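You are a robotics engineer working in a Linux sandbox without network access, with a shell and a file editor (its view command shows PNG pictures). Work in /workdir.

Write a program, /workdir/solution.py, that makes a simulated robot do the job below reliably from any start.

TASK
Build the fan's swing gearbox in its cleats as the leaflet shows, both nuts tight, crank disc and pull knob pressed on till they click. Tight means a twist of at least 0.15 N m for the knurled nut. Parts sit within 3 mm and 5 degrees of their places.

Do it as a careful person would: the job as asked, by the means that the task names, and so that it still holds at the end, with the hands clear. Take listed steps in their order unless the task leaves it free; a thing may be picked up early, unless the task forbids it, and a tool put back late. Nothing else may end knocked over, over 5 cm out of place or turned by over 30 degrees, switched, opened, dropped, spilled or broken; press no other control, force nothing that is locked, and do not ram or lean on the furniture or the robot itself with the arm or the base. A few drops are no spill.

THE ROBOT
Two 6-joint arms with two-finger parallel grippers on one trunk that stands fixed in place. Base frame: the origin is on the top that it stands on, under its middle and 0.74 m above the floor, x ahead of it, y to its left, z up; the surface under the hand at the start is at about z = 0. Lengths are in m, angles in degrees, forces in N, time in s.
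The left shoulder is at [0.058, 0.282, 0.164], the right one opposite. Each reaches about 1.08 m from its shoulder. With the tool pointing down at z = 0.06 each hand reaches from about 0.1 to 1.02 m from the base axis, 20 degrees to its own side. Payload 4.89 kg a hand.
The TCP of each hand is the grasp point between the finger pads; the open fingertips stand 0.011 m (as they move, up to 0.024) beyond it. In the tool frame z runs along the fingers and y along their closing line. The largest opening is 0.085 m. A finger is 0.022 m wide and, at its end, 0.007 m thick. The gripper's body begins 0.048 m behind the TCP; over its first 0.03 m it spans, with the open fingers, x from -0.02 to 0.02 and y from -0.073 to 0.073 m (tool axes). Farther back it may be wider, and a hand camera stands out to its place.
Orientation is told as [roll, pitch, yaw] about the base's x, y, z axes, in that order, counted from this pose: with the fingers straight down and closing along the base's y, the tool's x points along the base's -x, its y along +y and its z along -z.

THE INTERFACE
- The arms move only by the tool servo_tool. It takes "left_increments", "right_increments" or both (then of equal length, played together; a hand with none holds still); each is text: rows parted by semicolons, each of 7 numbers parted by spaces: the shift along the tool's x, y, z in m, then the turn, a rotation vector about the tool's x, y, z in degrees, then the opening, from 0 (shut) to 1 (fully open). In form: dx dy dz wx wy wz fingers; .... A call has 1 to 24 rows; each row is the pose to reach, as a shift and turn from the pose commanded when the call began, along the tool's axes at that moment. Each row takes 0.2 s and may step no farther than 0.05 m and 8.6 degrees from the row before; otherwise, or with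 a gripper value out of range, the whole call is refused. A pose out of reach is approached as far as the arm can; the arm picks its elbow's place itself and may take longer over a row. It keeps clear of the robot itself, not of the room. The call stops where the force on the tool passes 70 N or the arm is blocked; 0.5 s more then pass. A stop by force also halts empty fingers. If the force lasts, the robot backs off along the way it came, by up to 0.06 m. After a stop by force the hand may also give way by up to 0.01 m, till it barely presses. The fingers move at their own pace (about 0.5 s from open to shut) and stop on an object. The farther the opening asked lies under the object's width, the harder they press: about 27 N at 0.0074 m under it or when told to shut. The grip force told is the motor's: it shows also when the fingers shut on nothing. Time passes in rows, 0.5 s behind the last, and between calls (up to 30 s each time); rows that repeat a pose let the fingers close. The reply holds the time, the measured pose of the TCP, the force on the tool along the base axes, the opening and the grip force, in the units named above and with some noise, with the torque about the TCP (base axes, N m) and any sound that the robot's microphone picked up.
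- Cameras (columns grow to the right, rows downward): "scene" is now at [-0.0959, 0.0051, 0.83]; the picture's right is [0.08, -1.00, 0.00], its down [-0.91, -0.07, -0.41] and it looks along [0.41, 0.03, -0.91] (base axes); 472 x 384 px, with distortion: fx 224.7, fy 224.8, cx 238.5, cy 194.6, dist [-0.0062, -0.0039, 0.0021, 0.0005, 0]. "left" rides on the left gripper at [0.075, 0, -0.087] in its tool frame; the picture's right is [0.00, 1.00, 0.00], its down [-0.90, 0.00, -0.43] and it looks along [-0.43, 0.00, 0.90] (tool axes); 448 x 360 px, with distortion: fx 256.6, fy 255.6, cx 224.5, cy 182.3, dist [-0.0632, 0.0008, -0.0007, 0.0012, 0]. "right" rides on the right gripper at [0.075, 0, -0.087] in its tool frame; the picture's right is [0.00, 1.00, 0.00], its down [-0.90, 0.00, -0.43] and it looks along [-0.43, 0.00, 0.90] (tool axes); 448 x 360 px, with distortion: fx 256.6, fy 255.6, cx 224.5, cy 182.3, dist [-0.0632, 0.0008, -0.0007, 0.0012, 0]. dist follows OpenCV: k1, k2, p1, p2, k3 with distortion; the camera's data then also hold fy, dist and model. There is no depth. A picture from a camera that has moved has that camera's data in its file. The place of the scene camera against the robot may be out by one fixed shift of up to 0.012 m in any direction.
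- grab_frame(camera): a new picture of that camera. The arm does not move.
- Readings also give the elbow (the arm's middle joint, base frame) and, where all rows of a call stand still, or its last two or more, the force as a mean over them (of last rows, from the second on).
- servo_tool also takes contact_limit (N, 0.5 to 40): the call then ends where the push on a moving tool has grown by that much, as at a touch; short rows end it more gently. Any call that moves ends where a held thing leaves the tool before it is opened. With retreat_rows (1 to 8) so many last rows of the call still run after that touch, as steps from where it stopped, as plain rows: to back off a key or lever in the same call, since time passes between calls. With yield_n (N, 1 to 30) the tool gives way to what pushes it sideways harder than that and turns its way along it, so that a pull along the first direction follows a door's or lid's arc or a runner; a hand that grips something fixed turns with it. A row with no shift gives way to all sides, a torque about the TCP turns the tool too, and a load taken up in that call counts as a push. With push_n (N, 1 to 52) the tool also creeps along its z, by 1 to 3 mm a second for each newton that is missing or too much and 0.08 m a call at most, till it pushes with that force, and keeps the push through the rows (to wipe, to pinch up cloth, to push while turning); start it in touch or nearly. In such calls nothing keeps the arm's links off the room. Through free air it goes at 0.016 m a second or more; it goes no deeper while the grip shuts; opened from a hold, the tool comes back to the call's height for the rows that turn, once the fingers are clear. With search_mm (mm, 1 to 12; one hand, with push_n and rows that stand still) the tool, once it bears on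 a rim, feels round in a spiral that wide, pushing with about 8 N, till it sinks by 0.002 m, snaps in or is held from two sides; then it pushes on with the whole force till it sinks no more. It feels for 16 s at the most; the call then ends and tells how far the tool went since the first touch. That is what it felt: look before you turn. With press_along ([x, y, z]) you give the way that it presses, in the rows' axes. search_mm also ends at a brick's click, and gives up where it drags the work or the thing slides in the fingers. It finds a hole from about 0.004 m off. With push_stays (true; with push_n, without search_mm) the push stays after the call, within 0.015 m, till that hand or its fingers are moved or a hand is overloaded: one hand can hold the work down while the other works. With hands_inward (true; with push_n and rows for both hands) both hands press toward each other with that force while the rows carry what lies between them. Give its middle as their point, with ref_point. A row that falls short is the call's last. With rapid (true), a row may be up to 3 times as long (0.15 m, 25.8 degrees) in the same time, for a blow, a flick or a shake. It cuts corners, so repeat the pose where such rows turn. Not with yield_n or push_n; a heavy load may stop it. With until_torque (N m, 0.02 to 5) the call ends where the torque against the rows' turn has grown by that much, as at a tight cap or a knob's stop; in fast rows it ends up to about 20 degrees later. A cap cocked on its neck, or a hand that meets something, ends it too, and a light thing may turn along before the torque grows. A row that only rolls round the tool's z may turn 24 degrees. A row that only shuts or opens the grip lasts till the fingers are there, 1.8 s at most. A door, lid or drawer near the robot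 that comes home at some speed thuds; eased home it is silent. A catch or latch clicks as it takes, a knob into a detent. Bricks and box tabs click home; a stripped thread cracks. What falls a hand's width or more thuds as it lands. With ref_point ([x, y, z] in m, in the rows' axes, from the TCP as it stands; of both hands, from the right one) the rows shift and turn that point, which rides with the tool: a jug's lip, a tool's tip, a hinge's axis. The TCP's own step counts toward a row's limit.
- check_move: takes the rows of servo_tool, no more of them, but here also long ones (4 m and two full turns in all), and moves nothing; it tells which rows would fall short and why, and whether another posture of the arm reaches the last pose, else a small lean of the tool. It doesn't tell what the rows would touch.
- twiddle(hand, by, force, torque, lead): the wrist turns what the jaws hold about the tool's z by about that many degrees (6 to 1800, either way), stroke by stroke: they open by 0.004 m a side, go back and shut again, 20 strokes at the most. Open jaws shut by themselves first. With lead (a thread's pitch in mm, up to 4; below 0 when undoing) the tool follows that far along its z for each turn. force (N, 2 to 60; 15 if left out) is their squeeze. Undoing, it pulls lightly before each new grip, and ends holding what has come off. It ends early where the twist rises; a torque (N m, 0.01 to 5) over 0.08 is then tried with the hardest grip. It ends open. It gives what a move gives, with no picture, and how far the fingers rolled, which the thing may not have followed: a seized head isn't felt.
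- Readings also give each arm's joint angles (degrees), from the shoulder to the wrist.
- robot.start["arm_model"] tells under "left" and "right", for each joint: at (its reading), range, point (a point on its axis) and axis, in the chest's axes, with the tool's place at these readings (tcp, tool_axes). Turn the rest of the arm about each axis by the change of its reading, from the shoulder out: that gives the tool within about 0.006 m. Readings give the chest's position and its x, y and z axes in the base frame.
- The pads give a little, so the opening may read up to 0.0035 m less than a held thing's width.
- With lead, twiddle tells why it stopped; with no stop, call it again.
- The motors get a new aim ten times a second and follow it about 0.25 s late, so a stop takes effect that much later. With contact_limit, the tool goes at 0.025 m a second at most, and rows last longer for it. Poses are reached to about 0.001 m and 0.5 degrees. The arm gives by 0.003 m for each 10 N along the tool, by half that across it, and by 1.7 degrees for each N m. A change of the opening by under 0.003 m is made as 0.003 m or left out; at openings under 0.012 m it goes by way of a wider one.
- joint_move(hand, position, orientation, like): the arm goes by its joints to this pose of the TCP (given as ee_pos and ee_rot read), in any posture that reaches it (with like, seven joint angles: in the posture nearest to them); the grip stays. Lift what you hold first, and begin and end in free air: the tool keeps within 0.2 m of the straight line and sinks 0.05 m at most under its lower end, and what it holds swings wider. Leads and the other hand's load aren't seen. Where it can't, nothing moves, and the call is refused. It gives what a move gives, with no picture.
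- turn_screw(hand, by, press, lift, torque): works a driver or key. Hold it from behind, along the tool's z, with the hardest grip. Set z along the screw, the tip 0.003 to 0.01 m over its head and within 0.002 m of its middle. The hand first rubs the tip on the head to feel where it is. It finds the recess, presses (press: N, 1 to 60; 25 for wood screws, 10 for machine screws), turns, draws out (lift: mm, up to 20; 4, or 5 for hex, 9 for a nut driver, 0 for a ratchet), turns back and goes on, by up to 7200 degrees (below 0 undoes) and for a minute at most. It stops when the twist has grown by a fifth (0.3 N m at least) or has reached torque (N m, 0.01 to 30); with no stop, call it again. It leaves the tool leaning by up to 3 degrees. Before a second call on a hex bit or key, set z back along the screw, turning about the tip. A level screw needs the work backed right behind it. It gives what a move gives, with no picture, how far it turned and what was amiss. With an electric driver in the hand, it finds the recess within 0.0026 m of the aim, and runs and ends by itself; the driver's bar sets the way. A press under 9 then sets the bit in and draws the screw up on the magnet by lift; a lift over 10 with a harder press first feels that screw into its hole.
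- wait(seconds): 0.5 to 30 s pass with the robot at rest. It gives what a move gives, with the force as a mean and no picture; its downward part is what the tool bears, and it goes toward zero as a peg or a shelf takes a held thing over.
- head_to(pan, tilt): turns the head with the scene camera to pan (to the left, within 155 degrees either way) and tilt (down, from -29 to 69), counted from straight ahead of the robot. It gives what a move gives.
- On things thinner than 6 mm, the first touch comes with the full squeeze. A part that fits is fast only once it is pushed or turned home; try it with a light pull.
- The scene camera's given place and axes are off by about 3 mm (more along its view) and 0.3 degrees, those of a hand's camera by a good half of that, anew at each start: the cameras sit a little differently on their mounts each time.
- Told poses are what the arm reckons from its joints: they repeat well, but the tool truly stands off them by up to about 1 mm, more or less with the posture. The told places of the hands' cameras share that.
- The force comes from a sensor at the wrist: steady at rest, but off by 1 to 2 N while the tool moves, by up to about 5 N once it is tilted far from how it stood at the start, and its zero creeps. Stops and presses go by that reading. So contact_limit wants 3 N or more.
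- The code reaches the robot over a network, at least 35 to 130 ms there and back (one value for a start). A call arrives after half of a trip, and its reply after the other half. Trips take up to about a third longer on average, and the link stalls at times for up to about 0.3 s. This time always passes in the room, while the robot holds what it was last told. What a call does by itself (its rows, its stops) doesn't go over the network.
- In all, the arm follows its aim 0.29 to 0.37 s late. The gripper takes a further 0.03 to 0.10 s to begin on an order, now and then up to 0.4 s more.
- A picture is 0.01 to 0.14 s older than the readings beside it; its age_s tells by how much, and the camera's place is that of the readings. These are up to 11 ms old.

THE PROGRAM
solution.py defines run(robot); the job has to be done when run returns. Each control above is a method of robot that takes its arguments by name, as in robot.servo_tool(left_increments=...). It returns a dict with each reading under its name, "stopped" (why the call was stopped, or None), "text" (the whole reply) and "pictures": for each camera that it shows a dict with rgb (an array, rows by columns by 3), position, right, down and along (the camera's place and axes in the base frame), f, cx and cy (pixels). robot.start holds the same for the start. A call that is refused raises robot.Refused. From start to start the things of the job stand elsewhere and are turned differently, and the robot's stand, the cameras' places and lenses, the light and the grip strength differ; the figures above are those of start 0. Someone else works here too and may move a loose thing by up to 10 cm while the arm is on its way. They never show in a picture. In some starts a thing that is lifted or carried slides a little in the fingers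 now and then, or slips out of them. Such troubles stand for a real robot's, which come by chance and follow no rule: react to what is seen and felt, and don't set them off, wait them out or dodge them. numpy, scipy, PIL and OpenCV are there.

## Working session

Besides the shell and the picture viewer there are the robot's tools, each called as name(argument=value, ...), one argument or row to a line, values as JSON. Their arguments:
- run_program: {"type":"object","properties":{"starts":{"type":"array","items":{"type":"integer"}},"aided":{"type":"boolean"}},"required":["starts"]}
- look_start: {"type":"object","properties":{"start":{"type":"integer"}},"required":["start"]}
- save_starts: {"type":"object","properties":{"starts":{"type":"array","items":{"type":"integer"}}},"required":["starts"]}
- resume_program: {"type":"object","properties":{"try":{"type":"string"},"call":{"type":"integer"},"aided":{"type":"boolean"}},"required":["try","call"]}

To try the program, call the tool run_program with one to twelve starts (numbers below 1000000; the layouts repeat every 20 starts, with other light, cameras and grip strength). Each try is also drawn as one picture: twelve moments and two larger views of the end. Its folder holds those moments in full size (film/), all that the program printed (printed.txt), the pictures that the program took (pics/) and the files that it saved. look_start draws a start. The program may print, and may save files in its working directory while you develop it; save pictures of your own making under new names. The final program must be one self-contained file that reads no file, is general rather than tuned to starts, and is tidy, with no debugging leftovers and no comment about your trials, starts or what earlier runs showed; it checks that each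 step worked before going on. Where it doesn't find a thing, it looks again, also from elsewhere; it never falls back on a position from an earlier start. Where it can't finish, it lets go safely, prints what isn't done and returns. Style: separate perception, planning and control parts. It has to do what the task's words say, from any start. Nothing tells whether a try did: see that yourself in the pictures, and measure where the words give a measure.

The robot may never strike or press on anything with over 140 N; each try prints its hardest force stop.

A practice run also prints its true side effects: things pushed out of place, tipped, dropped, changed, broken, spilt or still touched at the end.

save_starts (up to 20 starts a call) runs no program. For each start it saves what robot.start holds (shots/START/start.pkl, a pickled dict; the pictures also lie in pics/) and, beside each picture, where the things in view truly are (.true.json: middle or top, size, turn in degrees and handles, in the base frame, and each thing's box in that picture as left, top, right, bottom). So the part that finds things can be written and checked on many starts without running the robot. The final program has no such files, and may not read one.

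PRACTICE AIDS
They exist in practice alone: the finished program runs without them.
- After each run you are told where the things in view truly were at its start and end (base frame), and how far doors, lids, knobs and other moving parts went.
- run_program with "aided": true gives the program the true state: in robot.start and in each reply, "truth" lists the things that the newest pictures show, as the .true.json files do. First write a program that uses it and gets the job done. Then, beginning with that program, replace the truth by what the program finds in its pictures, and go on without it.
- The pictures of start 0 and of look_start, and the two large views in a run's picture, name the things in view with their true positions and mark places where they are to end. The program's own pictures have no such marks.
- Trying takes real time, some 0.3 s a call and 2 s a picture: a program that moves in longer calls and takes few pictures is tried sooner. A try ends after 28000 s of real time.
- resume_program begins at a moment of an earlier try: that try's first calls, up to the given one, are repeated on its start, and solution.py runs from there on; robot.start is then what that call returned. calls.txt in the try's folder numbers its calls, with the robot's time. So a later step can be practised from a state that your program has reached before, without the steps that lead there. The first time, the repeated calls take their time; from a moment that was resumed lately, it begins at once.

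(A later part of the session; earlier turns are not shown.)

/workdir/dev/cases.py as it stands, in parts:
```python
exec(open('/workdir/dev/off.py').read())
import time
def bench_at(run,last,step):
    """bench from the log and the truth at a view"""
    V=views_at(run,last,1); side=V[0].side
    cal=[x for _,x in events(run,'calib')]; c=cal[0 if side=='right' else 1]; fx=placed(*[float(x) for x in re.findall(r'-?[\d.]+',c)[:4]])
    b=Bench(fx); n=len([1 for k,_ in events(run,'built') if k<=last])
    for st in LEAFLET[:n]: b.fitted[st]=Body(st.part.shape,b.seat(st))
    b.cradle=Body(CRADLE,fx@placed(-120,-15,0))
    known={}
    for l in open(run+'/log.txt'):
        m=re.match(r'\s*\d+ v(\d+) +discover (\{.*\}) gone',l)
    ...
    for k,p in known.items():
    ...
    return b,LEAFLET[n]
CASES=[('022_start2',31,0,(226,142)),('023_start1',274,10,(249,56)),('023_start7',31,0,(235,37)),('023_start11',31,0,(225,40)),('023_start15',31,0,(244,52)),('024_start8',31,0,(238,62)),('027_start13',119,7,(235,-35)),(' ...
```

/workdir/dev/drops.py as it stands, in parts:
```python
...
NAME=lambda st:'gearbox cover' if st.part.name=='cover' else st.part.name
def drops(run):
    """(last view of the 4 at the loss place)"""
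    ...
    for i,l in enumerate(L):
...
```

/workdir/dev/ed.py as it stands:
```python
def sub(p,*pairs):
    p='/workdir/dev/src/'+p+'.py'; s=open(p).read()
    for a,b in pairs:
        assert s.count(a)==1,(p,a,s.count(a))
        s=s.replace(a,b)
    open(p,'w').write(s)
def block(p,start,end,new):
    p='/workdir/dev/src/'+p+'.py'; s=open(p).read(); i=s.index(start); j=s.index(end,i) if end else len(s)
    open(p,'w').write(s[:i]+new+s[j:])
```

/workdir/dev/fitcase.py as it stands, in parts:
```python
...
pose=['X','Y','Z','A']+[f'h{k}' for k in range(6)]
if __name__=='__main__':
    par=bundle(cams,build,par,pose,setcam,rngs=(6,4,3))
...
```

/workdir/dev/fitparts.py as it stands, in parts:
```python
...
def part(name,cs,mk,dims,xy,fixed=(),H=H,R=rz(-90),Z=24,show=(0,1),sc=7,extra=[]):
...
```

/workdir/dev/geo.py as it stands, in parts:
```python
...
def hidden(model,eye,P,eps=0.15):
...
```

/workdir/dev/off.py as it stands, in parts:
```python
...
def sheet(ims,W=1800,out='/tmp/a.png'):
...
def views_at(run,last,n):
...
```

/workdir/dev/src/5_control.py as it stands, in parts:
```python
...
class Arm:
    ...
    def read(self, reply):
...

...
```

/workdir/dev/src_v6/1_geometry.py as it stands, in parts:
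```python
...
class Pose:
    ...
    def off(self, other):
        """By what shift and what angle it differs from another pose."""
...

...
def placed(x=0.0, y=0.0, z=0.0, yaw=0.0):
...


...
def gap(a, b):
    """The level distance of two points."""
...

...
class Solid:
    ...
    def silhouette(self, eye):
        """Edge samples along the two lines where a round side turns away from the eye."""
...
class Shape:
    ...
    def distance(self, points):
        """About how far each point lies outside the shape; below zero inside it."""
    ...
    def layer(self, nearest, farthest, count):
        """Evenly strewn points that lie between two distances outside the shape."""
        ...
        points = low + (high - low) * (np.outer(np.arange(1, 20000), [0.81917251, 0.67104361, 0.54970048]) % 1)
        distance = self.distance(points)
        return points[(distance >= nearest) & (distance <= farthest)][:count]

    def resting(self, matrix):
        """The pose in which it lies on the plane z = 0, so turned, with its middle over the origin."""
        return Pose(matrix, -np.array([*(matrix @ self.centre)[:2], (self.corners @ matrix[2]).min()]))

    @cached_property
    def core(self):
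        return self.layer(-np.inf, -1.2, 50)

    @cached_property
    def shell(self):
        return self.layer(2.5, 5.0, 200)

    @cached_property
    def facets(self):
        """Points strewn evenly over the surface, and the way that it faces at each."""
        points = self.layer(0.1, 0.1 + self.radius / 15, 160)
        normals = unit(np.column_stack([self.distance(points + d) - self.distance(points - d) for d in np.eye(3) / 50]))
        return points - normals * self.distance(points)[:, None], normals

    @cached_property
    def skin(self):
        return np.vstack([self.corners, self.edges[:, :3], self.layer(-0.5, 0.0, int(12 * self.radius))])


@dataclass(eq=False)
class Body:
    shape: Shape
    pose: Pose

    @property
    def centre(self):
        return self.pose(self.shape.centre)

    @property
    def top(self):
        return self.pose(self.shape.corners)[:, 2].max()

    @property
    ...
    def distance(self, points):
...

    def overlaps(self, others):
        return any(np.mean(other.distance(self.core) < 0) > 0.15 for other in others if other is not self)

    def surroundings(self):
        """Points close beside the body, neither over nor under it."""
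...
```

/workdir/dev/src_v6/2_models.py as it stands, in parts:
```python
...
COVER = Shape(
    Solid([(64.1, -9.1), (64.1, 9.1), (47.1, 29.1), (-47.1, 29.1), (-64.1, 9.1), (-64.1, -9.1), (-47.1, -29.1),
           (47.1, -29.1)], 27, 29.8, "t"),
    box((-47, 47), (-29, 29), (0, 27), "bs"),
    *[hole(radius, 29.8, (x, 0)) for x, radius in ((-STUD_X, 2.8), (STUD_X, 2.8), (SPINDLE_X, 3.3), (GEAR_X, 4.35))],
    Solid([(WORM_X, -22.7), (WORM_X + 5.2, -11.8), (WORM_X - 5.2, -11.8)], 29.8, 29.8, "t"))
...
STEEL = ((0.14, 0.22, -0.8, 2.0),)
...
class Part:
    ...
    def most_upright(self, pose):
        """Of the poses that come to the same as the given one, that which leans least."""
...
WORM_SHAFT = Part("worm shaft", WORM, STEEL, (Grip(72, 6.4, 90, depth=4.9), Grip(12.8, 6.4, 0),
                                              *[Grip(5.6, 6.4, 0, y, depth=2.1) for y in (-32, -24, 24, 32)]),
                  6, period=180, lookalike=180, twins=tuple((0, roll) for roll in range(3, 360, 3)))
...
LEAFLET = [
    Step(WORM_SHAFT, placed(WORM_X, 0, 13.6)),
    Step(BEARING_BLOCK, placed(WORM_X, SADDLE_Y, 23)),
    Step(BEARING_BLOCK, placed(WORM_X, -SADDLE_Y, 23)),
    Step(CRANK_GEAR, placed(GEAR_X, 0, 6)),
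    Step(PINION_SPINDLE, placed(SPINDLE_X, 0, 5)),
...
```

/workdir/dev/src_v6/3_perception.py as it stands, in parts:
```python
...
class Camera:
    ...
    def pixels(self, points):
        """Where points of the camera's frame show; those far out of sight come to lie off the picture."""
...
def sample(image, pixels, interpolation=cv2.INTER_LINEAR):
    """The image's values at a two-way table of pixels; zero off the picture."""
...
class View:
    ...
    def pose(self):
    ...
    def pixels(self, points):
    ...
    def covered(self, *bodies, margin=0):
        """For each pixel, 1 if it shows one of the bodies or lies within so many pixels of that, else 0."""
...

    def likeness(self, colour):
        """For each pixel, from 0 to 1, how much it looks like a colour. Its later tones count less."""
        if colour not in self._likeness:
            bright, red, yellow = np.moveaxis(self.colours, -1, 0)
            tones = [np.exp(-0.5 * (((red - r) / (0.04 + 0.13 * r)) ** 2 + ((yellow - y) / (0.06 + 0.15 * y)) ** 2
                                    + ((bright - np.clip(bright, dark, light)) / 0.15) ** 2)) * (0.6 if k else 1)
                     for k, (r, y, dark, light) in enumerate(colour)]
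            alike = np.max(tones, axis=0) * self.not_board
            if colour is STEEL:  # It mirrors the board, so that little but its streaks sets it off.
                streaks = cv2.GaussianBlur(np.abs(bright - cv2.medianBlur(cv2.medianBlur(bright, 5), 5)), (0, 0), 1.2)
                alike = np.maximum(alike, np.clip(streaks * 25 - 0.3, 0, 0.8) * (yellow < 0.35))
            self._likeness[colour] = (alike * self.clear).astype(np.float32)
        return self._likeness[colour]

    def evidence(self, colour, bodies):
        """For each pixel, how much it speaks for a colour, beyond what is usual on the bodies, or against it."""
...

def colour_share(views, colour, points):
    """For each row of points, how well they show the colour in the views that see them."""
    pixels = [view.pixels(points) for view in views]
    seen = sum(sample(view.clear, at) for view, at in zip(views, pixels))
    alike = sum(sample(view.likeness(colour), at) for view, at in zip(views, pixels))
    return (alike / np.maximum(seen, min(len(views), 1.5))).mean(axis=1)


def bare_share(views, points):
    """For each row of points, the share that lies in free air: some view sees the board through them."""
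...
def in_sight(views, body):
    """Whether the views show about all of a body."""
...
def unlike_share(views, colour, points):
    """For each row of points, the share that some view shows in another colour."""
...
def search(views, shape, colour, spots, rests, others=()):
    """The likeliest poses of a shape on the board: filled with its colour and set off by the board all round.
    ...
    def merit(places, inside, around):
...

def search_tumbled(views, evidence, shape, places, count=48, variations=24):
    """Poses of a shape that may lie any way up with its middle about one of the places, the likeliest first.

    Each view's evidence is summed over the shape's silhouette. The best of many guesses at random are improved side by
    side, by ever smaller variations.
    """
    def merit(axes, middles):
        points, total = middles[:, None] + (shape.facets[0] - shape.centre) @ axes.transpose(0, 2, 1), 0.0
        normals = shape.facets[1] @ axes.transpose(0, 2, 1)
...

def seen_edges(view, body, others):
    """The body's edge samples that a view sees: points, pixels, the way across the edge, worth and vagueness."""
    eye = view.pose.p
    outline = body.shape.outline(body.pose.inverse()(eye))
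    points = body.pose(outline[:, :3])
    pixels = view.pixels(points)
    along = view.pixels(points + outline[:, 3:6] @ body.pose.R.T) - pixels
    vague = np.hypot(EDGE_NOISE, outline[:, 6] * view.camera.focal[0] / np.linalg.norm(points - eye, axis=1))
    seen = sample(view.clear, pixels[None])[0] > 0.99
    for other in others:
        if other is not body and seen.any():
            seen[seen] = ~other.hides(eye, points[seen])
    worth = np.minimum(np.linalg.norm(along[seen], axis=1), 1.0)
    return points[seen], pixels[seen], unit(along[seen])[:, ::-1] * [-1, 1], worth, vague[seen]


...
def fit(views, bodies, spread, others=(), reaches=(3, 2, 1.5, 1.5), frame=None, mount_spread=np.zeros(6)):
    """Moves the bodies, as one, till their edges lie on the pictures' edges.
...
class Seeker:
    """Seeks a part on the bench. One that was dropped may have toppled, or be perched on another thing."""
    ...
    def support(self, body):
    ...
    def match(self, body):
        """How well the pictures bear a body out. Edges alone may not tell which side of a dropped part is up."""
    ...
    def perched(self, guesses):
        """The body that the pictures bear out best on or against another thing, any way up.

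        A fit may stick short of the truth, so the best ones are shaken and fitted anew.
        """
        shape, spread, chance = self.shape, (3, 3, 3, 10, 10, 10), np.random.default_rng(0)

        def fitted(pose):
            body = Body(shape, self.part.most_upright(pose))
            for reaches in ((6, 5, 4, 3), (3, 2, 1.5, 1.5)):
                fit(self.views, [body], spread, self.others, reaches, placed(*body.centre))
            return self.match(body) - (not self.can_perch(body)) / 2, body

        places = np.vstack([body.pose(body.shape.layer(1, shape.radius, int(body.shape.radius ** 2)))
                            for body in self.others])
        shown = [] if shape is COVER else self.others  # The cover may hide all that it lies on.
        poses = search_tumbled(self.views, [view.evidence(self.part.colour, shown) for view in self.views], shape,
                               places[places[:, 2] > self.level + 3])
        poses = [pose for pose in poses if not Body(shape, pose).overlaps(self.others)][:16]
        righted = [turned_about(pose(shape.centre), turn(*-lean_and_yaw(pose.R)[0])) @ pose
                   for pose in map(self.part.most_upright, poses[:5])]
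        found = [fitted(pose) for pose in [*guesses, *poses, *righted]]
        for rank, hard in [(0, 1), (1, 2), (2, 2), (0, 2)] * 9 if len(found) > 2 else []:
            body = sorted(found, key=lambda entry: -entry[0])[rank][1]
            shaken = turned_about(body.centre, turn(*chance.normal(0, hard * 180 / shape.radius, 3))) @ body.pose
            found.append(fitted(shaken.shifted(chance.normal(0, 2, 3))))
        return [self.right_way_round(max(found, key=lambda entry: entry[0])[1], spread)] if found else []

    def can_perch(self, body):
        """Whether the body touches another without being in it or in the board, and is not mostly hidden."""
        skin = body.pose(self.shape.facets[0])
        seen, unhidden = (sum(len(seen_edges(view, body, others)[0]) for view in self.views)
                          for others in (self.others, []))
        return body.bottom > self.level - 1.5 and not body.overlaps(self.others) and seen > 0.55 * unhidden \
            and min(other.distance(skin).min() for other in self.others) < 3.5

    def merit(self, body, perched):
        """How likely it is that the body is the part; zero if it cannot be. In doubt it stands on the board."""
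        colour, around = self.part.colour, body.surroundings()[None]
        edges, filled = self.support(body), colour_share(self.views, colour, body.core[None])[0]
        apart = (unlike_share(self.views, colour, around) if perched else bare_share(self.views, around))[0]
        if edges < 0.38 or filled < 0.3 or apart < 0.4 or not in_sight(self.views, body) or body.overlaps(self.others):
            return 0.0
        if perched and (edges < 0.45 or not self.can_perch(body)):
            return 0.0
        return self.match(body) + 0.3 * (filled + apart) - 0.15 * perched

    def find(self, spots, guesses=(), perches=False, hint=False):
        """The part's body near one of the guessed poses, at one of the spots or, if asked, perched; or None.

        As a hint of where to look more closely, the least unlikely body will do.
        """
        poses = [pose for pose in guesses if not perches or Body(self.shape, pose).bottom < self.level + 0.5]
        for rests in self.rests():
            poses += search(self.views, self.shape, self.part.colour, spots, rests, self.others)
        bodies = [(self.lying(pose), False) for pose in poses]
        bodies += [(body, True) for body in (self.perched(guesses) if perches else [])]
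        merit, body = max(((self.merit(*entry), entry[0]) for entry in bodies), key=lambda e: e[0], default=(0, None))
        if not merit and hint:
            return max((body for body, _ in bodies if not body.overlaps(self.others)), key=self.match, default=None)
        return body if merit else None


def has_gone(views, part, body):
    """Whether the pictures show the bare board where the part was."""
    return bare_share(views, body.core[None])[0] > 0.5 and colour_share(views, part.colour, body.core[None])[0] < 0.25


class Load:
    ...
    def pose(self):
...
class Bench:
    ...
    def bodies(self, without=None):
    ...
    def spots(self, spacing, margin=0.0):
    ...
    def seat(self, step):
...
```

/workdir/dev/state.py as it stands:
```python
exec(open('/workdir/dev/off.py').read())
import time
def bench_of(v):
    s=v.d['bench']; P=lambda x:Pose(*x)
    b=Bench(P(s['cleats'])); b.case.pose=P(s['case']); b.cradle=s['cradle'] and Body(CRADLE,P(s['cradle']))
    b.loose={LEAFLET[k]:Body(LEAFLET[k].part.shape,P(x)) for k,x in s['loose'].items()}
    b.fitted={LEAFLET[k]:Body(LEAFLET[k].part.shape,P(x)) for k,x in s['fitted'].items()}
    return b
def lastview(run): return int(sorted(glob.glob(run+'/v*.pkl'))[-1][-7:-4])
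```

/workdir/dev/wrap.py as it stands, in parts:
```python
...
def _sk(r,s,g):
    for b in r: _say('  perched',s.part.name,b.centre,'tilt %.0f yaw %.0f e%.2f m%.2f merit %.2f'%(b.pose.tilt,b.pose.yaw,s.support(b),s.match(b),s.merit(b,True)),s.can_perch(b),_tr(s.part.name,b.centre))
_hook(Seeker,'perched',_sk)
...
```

View /tmp/a.png

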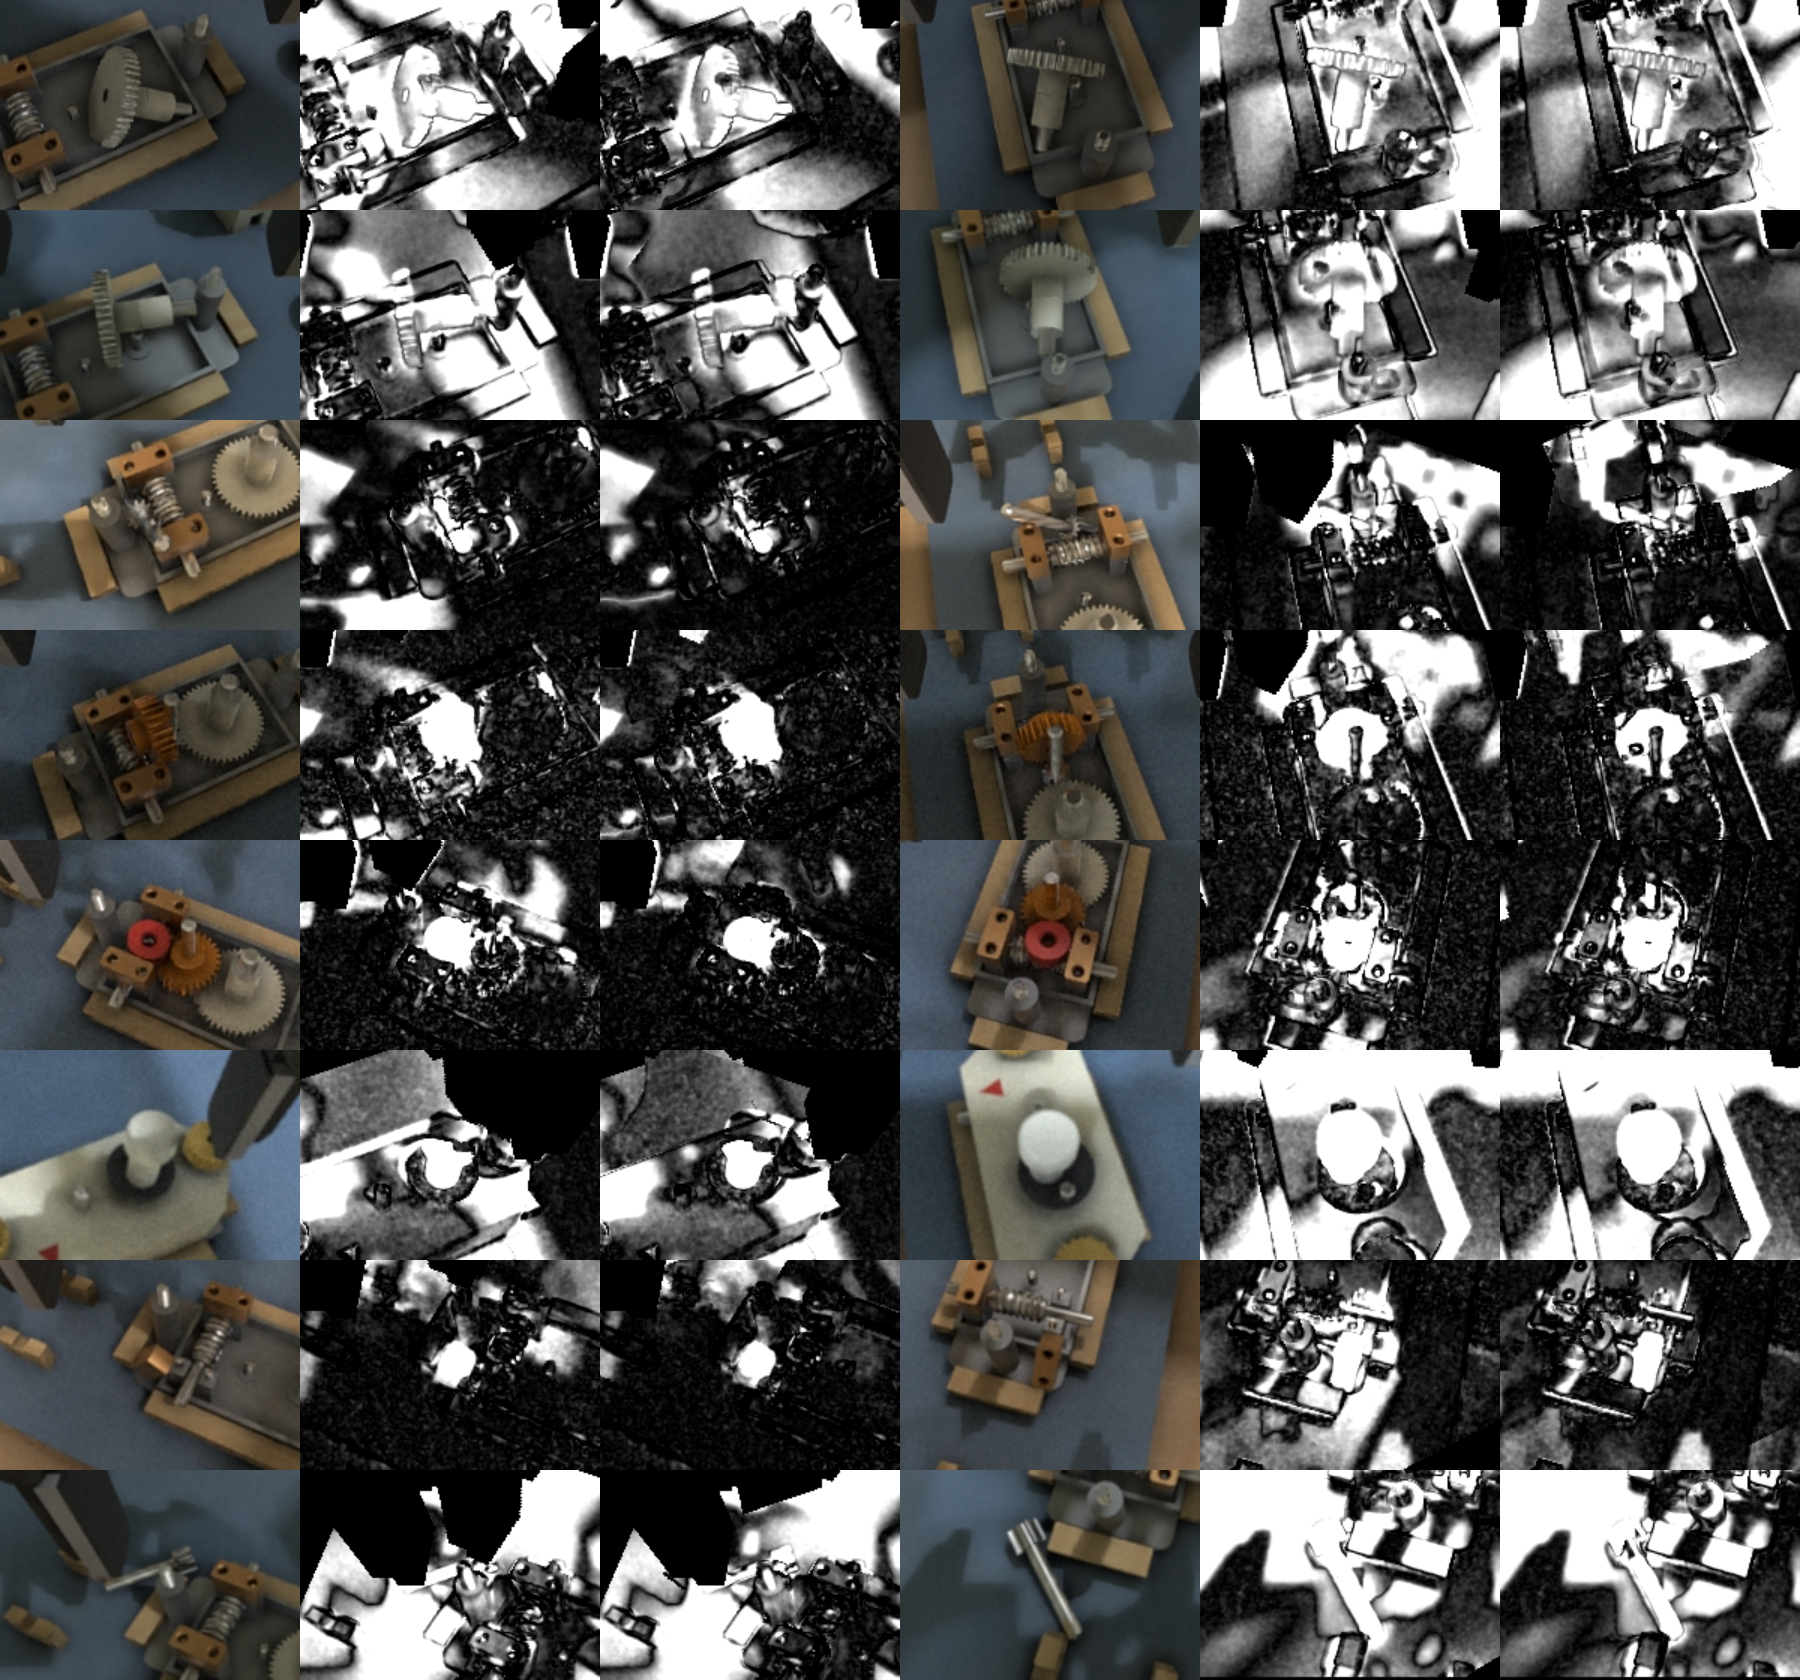

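```bash
cd /workdir; cat > dev/bench_drops.py <<'E'
exec(open('/workdir/dev/drops.py').read())
import multiprocessing as mp
exec(open('/workdir/dev/cases.py').read().split('\n',1)[1])
def old_case(name,n,k,xy):
    run='/workdir/runs/'+name; V=views_at(run,n,4); st=LEAFLET[k]; b,_=bench_at(run,n,st); b.dropped[st]=b.seat(st).p
    T=[t for v in V for t in v.d['truth'] if t['name']==NAME(st)]
    return V,b,st,min(T,key=lambda t:gap(np.array(t['centre'])*1000,np.array(xy)))
JOBS=[(case,run,n) for run in sorted(glob.glob('/workdir/runs/02[8]_*')+glob.glob('/workdir/runs/03*')) for n in drops(run)]+[(old_case,*c) for c in CASES]
def job(i):
    f,*a=JOBS[i]; V,b,st,t=f(*a); t0=time.process_time()
    if not t: return '%2d no truth'%i
    S=Seeker(V,st.part,b,True); c=np.array(t['centre'])*1000
    body=S.find(b.spots(3),(),True,True)
    tilt=t['tilt']
    if st.part.twins: tilt=min(tilt,180-tilt)
    ok=body is not None and np.linalg.norm(body.centre-c)<5 and (abs(body.pose.tilt-tilt)<15 or st.part is WORM_SHAFT)
    return '%2d %s %-12s %3d %-16s true %s %3d | %s %.0fs'%(i,'ok  ' if ok else 'MISS',os.path.basename(a[0]),a[1],st.part.name,c.round(),tilt,body and '%s %3d e%.2f m%.2f merit %.2f/%.2f'%(body.centre.round(),body.pose.tilt,S.support(body),S.match(body),S.merit(body,False),S.merit(body,True)),time.process_time()-t0)
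if __name__=='__main__':
    cv2.setNumThreads(1)
    with mp.Pool(2) as p:
        for r in p.imap(job,[int(x) for x in sys.argv[1:]] or range(len(JOBS))): print(r,flush=True)
E
OMP_NUM_THREADS=1 OPENBLAS_NUM_THREADS=1 python dev/bench_drops.py
```

```text
 0 ok   028_start10  112 cover            true [262. -67.  61.]  25 | [262. -67.  62.]  24 e0.77 m2.22 merit 2.68/2.62 23s
 1 ok   028_start10  143 knurled nut      true [ 247. -108.   40.]   0 | [ 247. -108.   40.]   3 e0.84 m2.15 merit 2.50/2.48 18s
 2 ok   028_start10  177 knurled nut      true [265. -16.  73.]   0 | [265. -16.  73.]   2 e0.80 m2.13 merit 2.52/2.51 22s
 3 ok   028_start11  116 knurled nut      true [ 246. -124.   31.] 180 | [ 247. -124.   31.] 180 e0.83 m2.20 merit 2.63/2.55 17s
 4 ok   028_start12  133 knurled nut      true [269. -23.  73.]   0 | [269. -24.  72.]   0 e0.81 m2.19 merit 2.59/2.57 20s
 5 ok   028_start12  162 crank disc       true [ 196. -100.   32.] 161 | [ 195. -100.   31.] 161 e0.70 m1.99 merit 2.47/0.00 22s
 6 ok   028_start14  149 crank disc       true [234. -90.  90.]   0 | [234. -90.  90.]   2 e0.69 m1.90 merit 2.38/2.31 21s
 7 MISS 028_start14  175 pull knob        true [239. -51.  96.]   0 | [247.   0.  87.]  46 e0.20 m1.16 merit 0.00/0.00 15s
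 8 ok   028_start15   76 pinion spindle   true [307. 115.  29.]  94 | [307. 116.  30.]  95 e0.65 m1.65 merit 2.17/0.00 10s
 9 MISS 028_start15  178 pull knob        true [147.  32.   8.]  81 | [241.  -1.  92.]  44 e0.21 m1.21 merit 0.00/0.00 15s
10 MISS 028_start2    35 worm shaft       true [234.  15.  36.]  35 | [242.  11.  34.]   2 e0.52 m1.52 merit 0.00/1.70 8s
11 ok   028_start2    66 bearing block    true [288.  82.  30.]   0 | [288.  81.  30.]   0 e0.78 m2.08 merit 2.60/0.00 16s
12 ok   028_start2    97 bearing block    true [221.  69.  41.]  55 | [222.  67.  42.]  57 e0.68 m1.60 merit 1.96/1.98 15s
13 ok   028_start3    45 bearing block    true [212.  76.  38.]  23 | [212.  76.  37.]  23 e0.79 m1.97 merit 2.38/2.35 16s
14 ok   028_start5    55 bearing block    true [170.  75.  37.]  20 | [170.  75.  38.]  19 e0.81 m1.94 merit 2.33/2.31 17s
15 MISS 028_start5    89 large crank gear true [178.  -9.  41.] 115 | [ 236. -150.   82.]  52 e0.87 m1.87 merit 0.00/0.00 12s
16 MISS 028_start6    65 large crank gear true [247. -61.  51.]  86 | [ 308. -198.   68.]  79 e0.34 m1.34 merit 0.00/0.00 12s
17 ok   028_start6   122 pinion spindle   true [260.  53.  29.]  94 | [261.  53.  30.]  95 e0.67 m1.57 merit 2.06/1.89 13s
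18 MISS 028_start7    75 pinion spindle   true [232.   6.  58.]  42 | [ 283. -180.   39.] 111 e0.41 m1.41 merit 0.00/0.00 10s
19 MISS 028_start8    85 worm wheel       true [242. -14.  57.]  86 | [ 289. -289.   33.] 142 e0.00 m1.00 merit 0.00/0.00 5s
20 MISS 028_start9    95 clutch ring      true [239.  -6.  54.]  11 | [ 349. -234.   33.]  49 e0.00 m1.00 merit 0.00/0.00 4s
21 ok   022_start2    31 worm shaft       true [226. 142.  43.]  49 | [227. 141.  43.]   0 e0.66 m1.82 merit 2.15/2.03 7s
22 ok   023_start1   274 crank disc       true [249.  56.  79.]  49 | [249.  56.  78.]  46 e0.54 m1.48 merit 0.00/1.83 20s
23 ok   023_start7    31 worm shaft       true [235.  37.  39.]  37 | [235.  37.  40.]   0 e0.75 m1.64 merit 2.03/1.95 8s
24 ok   023_start11   31 worm shaft       true [225.  40.  39.]  61 | [225.  41.  40.]   0 e0.62 m1.61 merit 2.05/1.94 8s
25 ok   023_start15   31 worm shaft       true [244.  52.  30.]  64 | [244.  52.  31.]   1 e0.70 m1.68 merit 2.11/1.99 8s
26 ok   024_start8    31 worm shaft       true [238.  62.  32.]  67 | [238.  62.  33.]   8 e0.75 m1.64 merit 2.04/1.92 8s
27 ok   027_start13  119 cover            true [235. -35.  62.]  27 | [235. -35.  63.]  26 e0.71 m2.12 merit 2.62/2.50 22s
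28 ok   027_start4    49 bearing block    true [279.  35.  30.]   0 | [279.  35.  30.]   0 e0.82 m2.14 merit 2.64/0.00 16s
29 MISS 021_start17   42 bearing block    true [263. 111.  30.]   0 | [253.  99.  46.]  10 e0.72 m1.95 merit 0.00/0.00 12s
```

```bash
cd /workdir; cat > /tmp/ev.py <<'E'
__name__='x'
exec(open('/workdir/dev/bench_drops.py').read())
ims=[]
for i in (7,10,15,16,18,19,20,29):
    f,*a=JOBS[i]; V,b,st,t=f(*a); c=np.array(t['centre'])*1000
    for v in (V[1],V[3]):
        u=v.pixels(c); x,y=int(np.clip(u[0],100,348)),int(np.clip(u[1],70,290))
        for im in (v.d['pic']['rgb'][...,::-1],*[np.dstack([np.clip(d*255,0,255)]*3).astype(np.uint8) for d in (v.likeness(st.part.colour),0.5+v.evidence(st.part.colour,b.bodies())/0.6)]):
            ims.append(cv2.resize(im[y-70:y+70,x-100:x+100].copy(),None,fx=1.5,fy=1.5)[::-1,::-1])
sheet(ims)
E
python /tmp/ev.py
```

```text
(no output)
```

View /tmp/a.png

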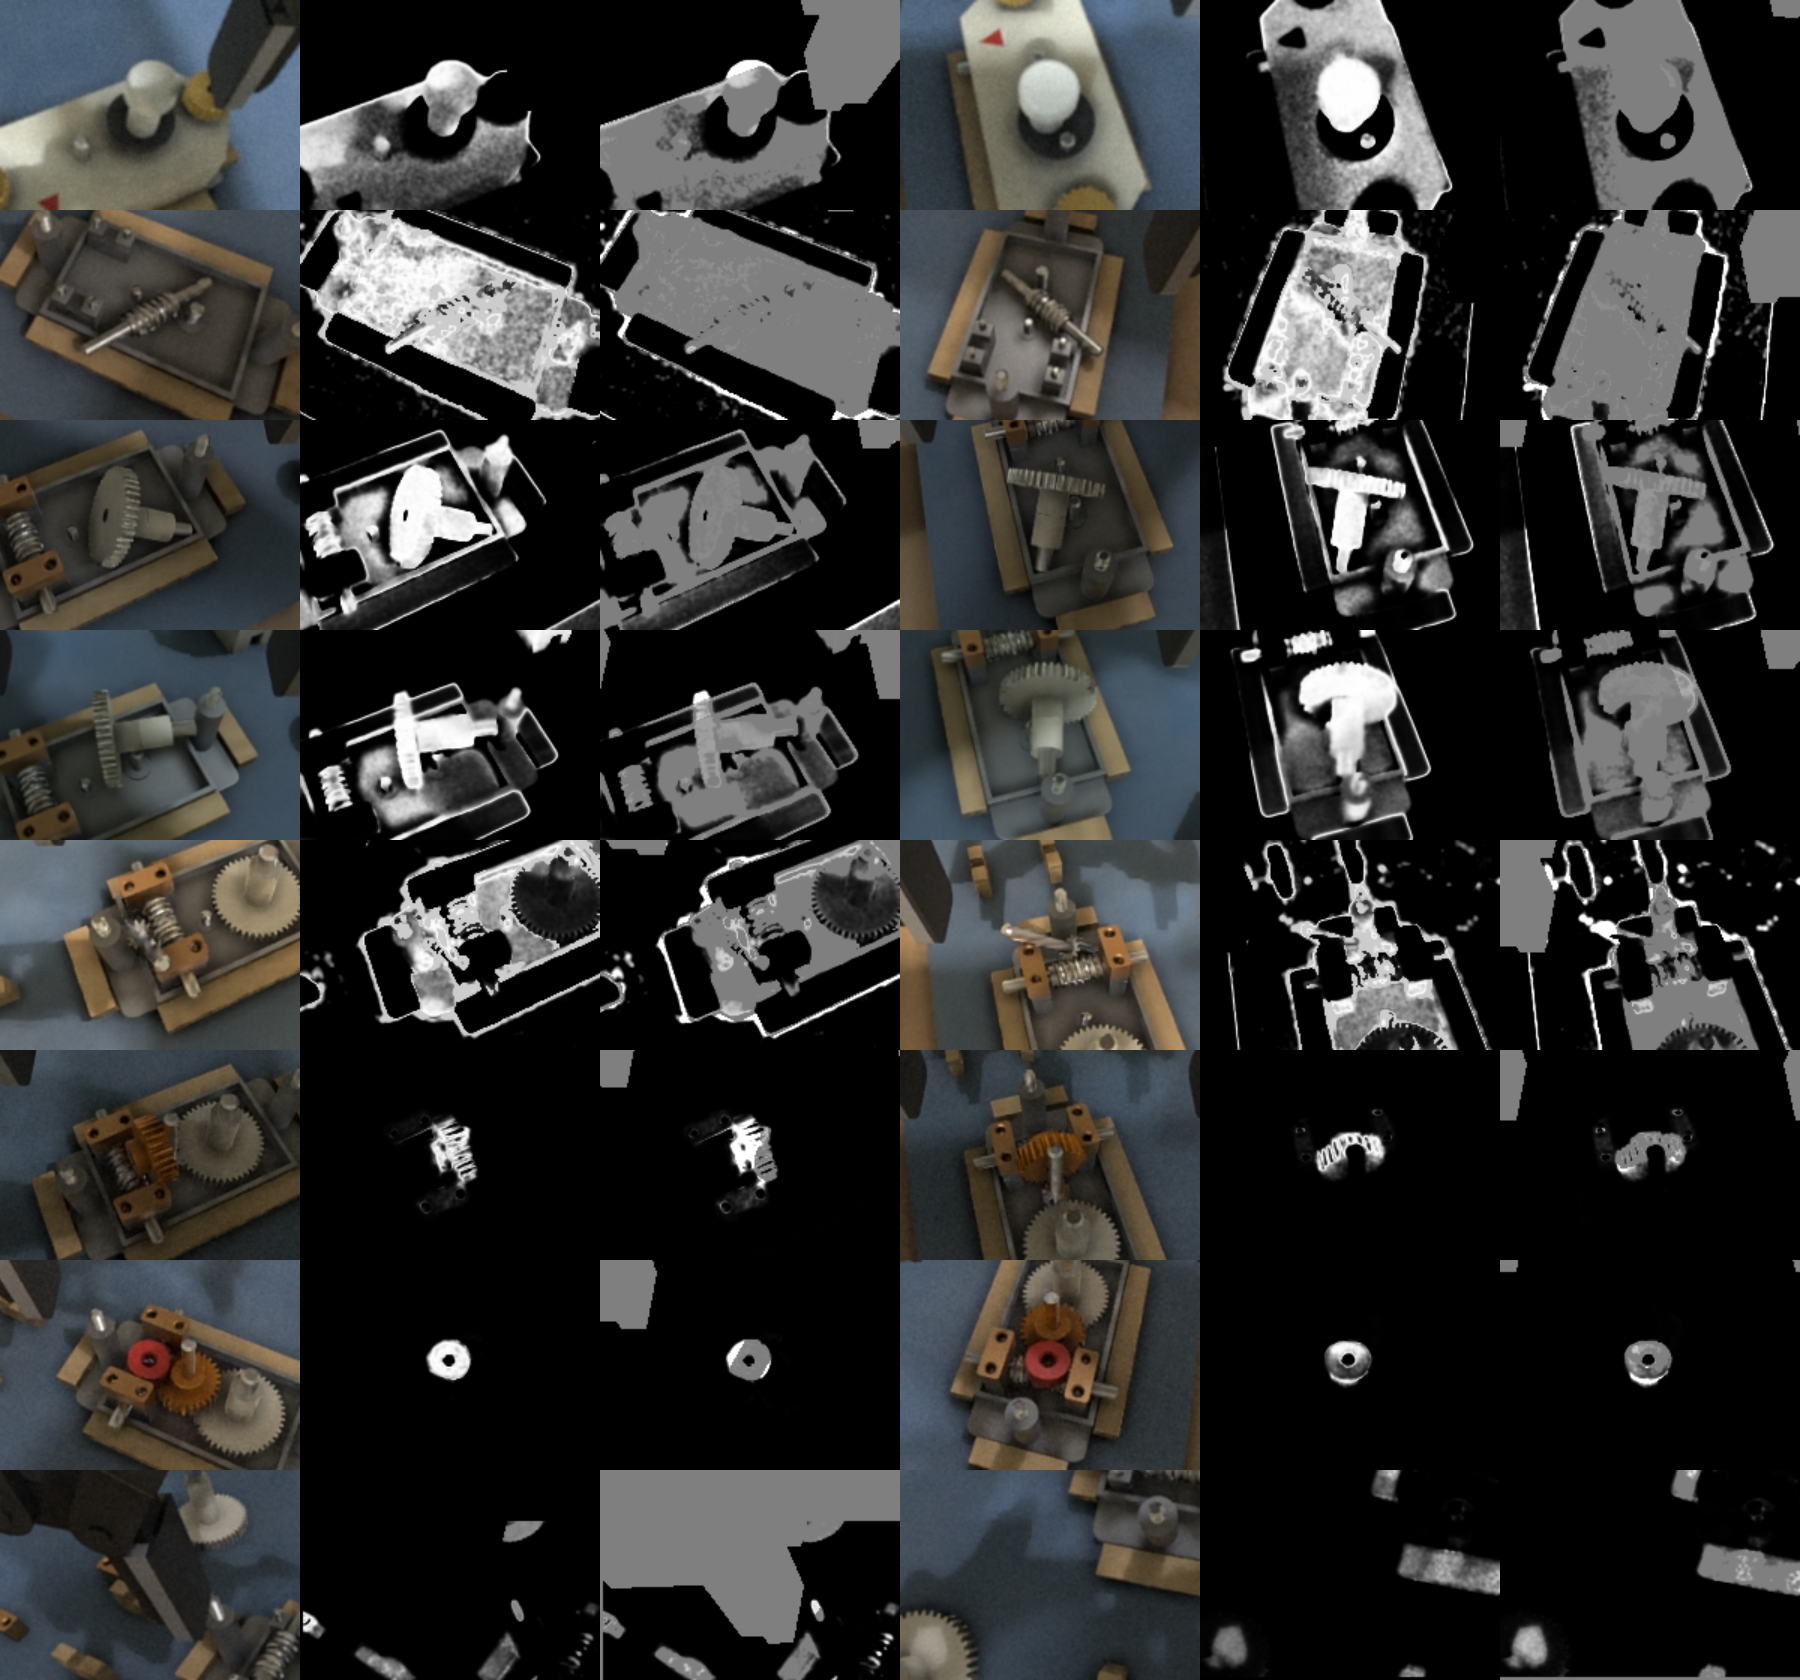

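```bash
cd /workdir; python - <<'E'
exec(open('dev/ed.py').read())
block('3_perception','    def likeness(','def colour_share(','''    @cached_property
    def streaks(self):
        """For each pixel, how much the brightness about it strays from that of a wider patch."""
        bright = self.colours[..., 0].copy()
        return cv2.GaussianBlur(np.abs(bright - cv2.medianBlur(cv2.medianBlur(bright, 5), 5)), (0, 0), 1.2)

    def likeness(self, colour):
        """For each pixel, from 0 to 1, how much it looks like a colour. Its later tones count less."""
        if colour not in self._likeness:
            bright, red, yellow = np.moveaxis(self.colours, -1, 0)
            tones = [np.exp(-0.5 * (((red - r) / (0.04 + 0.13 * r)) ** 2 + ((yellow - y) / (0.06 + 0.15 * y)) ** 2
                                    + ((bright - np.clip(bright, dark, light)) / 0.15) ** 2)) * (0.6 if k else 1)
                     for k, (r, y, dark, light) in enumerate(colour)]
            alike = np.max(tones, axis=0) * self.not_board
            if colour is STEEL:  # It mirrors the board, so that little but its streaks sets it off.
                alike = np.maximum(alike, np.clip(self.streaks * 25 - 0.3, 0, 0.8) * (yellow < 0.35))
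            self._likeness[colour] = (alike * self.clear).astype(np.float32)
        return self._likeness[colour]


def evidence(views, colour, bodies):
    """For each view's pixels, how much they speak for a thing of that colour, beyond what is usual on the bodies."""
    alike = [np.minimum(view.streaks * 10, 1) if colour is STEEL else view.likeness(colour) for view in views]
    usual = [np.full(view.size, 0.25, np.float32) for view in views]
    for body in bodies:
        masks = [view.covered(body, margin=1) * view.clear > 0 for view in views]
        level = np.median(np.concatenate([[0], *(image[mask] for image, mask in zip(alike, masks))]))
        for image, mask in zip(usual, masks):
            image[mask] = np.maximum(image[mask], level + 0.1)
    return [np.clip(image - level, -0.3, 0.4) * view.clear for view, image, level in zip(views, alike, usual)]


''')
block('3_perception','def search_tumbled(','def seen_edges(','''def search_tumbled(views, images, shape, others, level, count=48, variations=24):
    """Poses of a shape that may lie any way up on or against the other bodies, the likeliest first.

    The evidence in each view's image is summed over the shape's silhouette. The best of many guesses at random are
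    improved side by side, by ever smaller variations.
    """
    def merit(axes, middles):
        points, core = (middles[:, None] + (points - shape.centre) @ axes.transpose(0, 2, 1)
                        for points in (shape.facets[0], shape.core[:10]))
        normals, total = shape.facets[1] @ axes.transpose(0, 2, 1), 0.0
        inside = np.any([body.contains(core) for body in others] + [core[..., 2] < level], axis=0).mean(axis=1)
        for view, image in zip(views, images):
            rays = view.pose.p - points
            areas = np.maximum(np.sum(normals * rays, axis=2), 0) / np.sum(rays * rays, axis=2) ** 1.5
            total += np.sum((sample(image + 0.1 * view.clear, view.pixels(points)) - 0.1 - inside[:, None] / 2) * areas,
                            axis=1)
        return total

    chance = np.random.default_rng(0)
    places = np.vstack([body.pose(body.shape.layer(1, shape.radius, int(body.shape.radius ** 2))) for body in others])
    places = places[places[:, 2] > level + 3]
    near = places[:, None] + (shape.core[:8] - shape.centre) / 4
    weights = np.mean([sample(image + 0.3 * view.clear, view.pixels(near)) for view, image in zip(views, images)], (0, 2))
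    weights = np.exp(20 * (weights - weights.max()))
    axes, middles = Rotation.random(4000, chance).as_matrix(), chance.choice(places, 4000, p=weights / weights.sum())
    best = np.argsort(-merit(axes, middles))[:count]
    for scale in np.geomspace(1, 0.1, 16):
        changes = chance.normal(0, scale, (count * variations, 6))
        changes[::variations] = 0
        axes = Rotation.from_rotvec(changes[:, :3] * 0.4).as_matrix() @ np.repeat(axes[best], variations, axis=0)
        middles = np.repeat(middles[best], variations, axis=0) + changes[:, 3:] * (2 + shape.radius / 10)
        merits = merit(axes, middles)
        best = merits.reshape(count, variations).argmax(axis=1) + variations * np.arange(count)
    return [Pose(axes[k], middles[k] - axes[k] @ shape.centre) for k in best[np.argsort(-merits[best])]]


''')
sub('1_geometry',('''    def overlaps(self, others):
        return any(np.mean(other.distance(self.core) < 0) > 0.15 for other in others if other is not self)
''','''    def contains(self, points):
        inside = np.linalg.norm(points - self.centre, axis=-1) < self.shape.radius
        inside[inside] = self.distance(points[inside]) < 0
        return inside

    def overlaps(self, others):
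        return any(other.contains(self.core).mean() > 0.15 for other in others if other is not self)
'''))
block('3_perception','        def fitted(pose):','        poses = [pose for pose in poses if not Body','''        def fitted(pose):
            body = Body(shape, self.part.most_upright(pose))
            for reaches in ((6, 5, 4, 3), (3, 2, 1.5, 1.5)):
                fit(self.views, [body], spread, self.others, reaches, placed(*body.centre))
            return self.rate(body, True)[0] - (not self.can_perch(body)) / 2, body

        shown = [] if shape is COVER else self.others  # The cover may hide all that it lies on.
        poses = search_tumbled(self.views, evidence(self.views, self.part.colour, shown), shape, self.others, self.level)
''')
block('3_perception','    def can_perch(','def has_gone(','''    def can_perch(self, body):
        """Whether the body touches another without being in it or in the board, and is not mostly hidden."""
        skin = body.pose(self.shape.facets[0])
        seen, unhidden = (sum(len(seen_edges(view, body, others)[0]) for view in self.views)
                          for others in (self.others, []))
        return body.bottom > self.level - 1.5 and not body.overlaps(self.others) and seen > 0.55 * unhidden \\
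            and min(other.distance(skin).min() for other in self.others) < 3.5

    def rate(self, body, perched):
        """How well the pictures bear a body out, and whether that will do. In doubt it stands on the board."""
        colour, around = self.part.colour, body.surroundings()[None]
        edges, filled = self.support(body), colour_share(self.views, colour, body.core[None])[0]
        apart = (unlike_share(self.views, colour, around) if perched else bare_share(self.views, around))[0]
        if not in_sight(self.views, body) or body.overlaps(self.others):
            return 0.0, False
        sure = edges > (0.45 if perched else 0.38) and filled > 0.3 and apart > 0.4
        return self.match(body) + 0.3 * (filled + apart) - 0.15 * perched, sure

    def find(self, spots, guesses=(), perches=False, hint=False):
        """The part's body near one of the guessed poses, at one of the spots or, if asked, perched; or None.

        As a hint of where to look more closely, the least unlikely body will do.
        """
        poses = [pose for pose in guesses if not perches or Body(self.shape, pose).bottom < self.level + 0.5]
        for rests in self.rests():
            poses += search(self.views, self.shape, self.part.colour, spots, rests, self.others)
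        found = [(body, *self.rate(body, False)) for body in map(self.lying, poses)]
        found += [(body, *self.rate(body, True)) for body in (self.perched(guesses) if perches else [])
                  if self.can_perch(body)]
        found = [(sure, merit, body) for body, merit, sure in found if sure or (hint and merit)]
        return max(found, key=lambda entry: entry[:2])[2] if found else None


''')
E
sed -i "s/'%s %3d e%.2f m%.2f merit %.2f\/%.2f'%(body.centre.round(),body.pose.tilt,S.support(body),S.match(body),S.merit(body,False),S.merit(body,True))/'%s %3d e%.2f m%.2f merit %.2f %d \/ %.2f %d'%(body.centre.round(),body.pose.tilt,S.support(body),S.match(body),*S.rate(body,False),*S.rate(body,True))/" dev/bench_drops.py
sed -i "s/merit %.2f'%(b.pose.tilt,b.pose.yaw,s.support(b),s.match(b),s.merit(b,True))/merit %.2f %d'%(b.pose.tilt,b.pose.yaw,s.support(b),s.match(b),*s.rate(b,True))/" dev/wrap.py
sed -i "s/,('021_start17',42,1,(263,111))//" dev/cases.py
OMP_NUM_THREADS=1 OPENBLAS_NUM_THREADS=1 python dev/bench_drops.py
```

```text
 0 ok   028_start10  112 cover            true [262. -67.  61.]  25 | [262. -67.  62.]  24 e0.77 m2.22 merit 2.68 1 / 2.62 1 25s
 1 ok   028_start10  143 knurled nut      true [ 247. -108.   40.]   0 | [ 247. -108.   40.]   0 e0.84 m2.14 merit 2.47 1 / 2.47 1 18s
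 2 ok   028_start10  177 knurled nut      true [265. -16.  73.]   0 | [265. -16.  73.]   2 e0.80 m2.12 merit 2.50 1 / 2.50 1 22s
 3 ok   028_start11  116 knurled nut      true [ 246. -124.   31.] 180 | [ 247. -124.   31.] 180 e0.83 m2.20 merit 2.63 1 / 2.55 1 18s
 4 ok   028_start12  133 knurled nut      true [269. -23.  73.]   0 | [269. -24.  72.]   1 e0.82 m2.19 merit 2.59 1 / 2.57 1 22s
 5 ok   028_start12  162 crank disc       true [ 196. -100.   32.] 161 | [ 195. -100.   31.] 161 e0.70 m1.99 merit 2.47 1 / 2.35 1 24s
 6 ok   028_start14  149 crank disc       true [234. -90.  90.]   0 | [234. -90.  90.]   2 e0.69 m1.90 merit 2.38 1 / 2.30 1 23s
 7 MISS 028_start14  175 pull knob        true [239. -51.  96.]   0 | [242. -58.  99.]  44 e0.35 m1.64 merit 1.98 0 / 2.01 0 17s
 8 ok   028_start15   76 pinion spindle   true [307. 115.  29.]  94 | [307. 116.  30.]  95 e0.65 m1.65 merit 2.17 1 / 2.02 1 12s
 9 MISS 028_start15  178 pull knob        true [147.  32.   8.]  81 | [257. -63.  73.]  66 e0.23 m1.23 merit 1.48 0 / 1.51 0 18s
10 MISS 028_start2    35 worm shaft       true [234.  15.  36.]  35 | [230.  15.  43.]  24 e0.43 m1.43 merit 1.66 0 / 1.65 0 9s
11 ok   028_start2    66 bearing block    true [288.  82.  30.]   0 | [288.  81.  30.]   0 e0.78 m2.08 merit 2.60 1 / 2.45 1 17s
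12 MISS 028_start2    97 bearing block    true [221.  69.  41.]  55 | [222.  68.  41.]  87 e0.66 m1.58 merit 1.94 1 / 1.95 1 15s
13 ok   028_start3    45 bearing block    true [212.  76.  38.]  23 | [212.  76.  38.]  22 e0.77 m1.98 merit 2.38 1 / 2.35 1 16s
14 ok   028_start5    55 bearing block    true [170.  75.  37.]  20 | [170.  75.  38.]  20 e0.81 m1.94 merit 2.32 1 / 2.31 1 15s
15 ok   028_start5    89 large crank gear true [178.  -9.  41.] 115 | [178.  -9.  41.] 115 e0.84 m1.84 merit 2.12 0 / 2.25 1 15s
16 ok   028_start6    65 large crank gear true [247. -61.  51.]  86 | [247. -61.  52.]  86 e0.72 m1.99 merit 2.35 0 / 2.40 1 15s
17 ok   028_start6   122 pinion spindle   true [260.  53.  29.]  94 | [261.  53.  30.]  95 e0.67 m1.57 merit 2.06 1 / 1.89 1 13s
18 ok   028_start7    75 pinion spindle   true [232.   6.  58.]  42 | [232.   6.  58.]  42 e0.69 m1.56 merit 1.83 0 / 1.87 1 12s
19 ok   028_start8    85 worm wheel       true [242. -14.  57.]  86 | [242. -14.  57.]  86 e0.78 m1.78 merit 1.95 0 / 2.09 1 9s
20 ok   028_start9    95 clutch ring      true [239.  -6.  54.]  11 | [239.  -6.  54.]  12 e0.74 m1.74 merit 1.95 0 / 2.10 1 8s
21 MISS 022_start2    31 worm shaft       true [226. 142.  43.]  49 | [225.  52.  49.]   3 e0.31 m0.61 merit 0.93 0 / 0.92 0 9s
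22 ok   023_start1   274 crank disc       true [249.  56.  79.]  49 | [249.  56.  78.]  46 e0.54 m1.48 merit 1.70 0 / 1.83 1 21s
23 ok   023_start7    31 worm shaft       true [235.  37.  39.]  37 | [235.  37.  40.]   1 e0.75 m1.64 merit 2.04 1 / 1.97 1 9s
24 ok   023_start11   31 worm shaft       true [225.  40.  39.]  61 | [225.  41.  40.]   1 e0.62 m1.61 merit 2.04 1 / 1.94 1 9s
25 ok   023_start15   31 worm shaft       true [244.  52.  30.]  64 | [244.  52.  31.]   1 e0.70 m1.69 merit 2.10 1 / 1.98 1 9s
26 ok   024_start8    31 worm shaft       true [238.  62.  32.]  67 | [238.  62.  33.]   8 e0.75 m1.64 merit 2.04 1 / 1.92 1 9s
27 ok   027_start13  119 cover            true [235. -35.  62.]  27 | [235. -35.  63.]  26 e0.71 m2.12 merit 2.61 1 / 2.49 1 24s
28 ok   027_start4    49 bearing block    true [279.  35.  30.]   0 | [279.  35.  30.]   0 e0.82 m2.14 merit 2.64 1 / 2.50 1 18s
```

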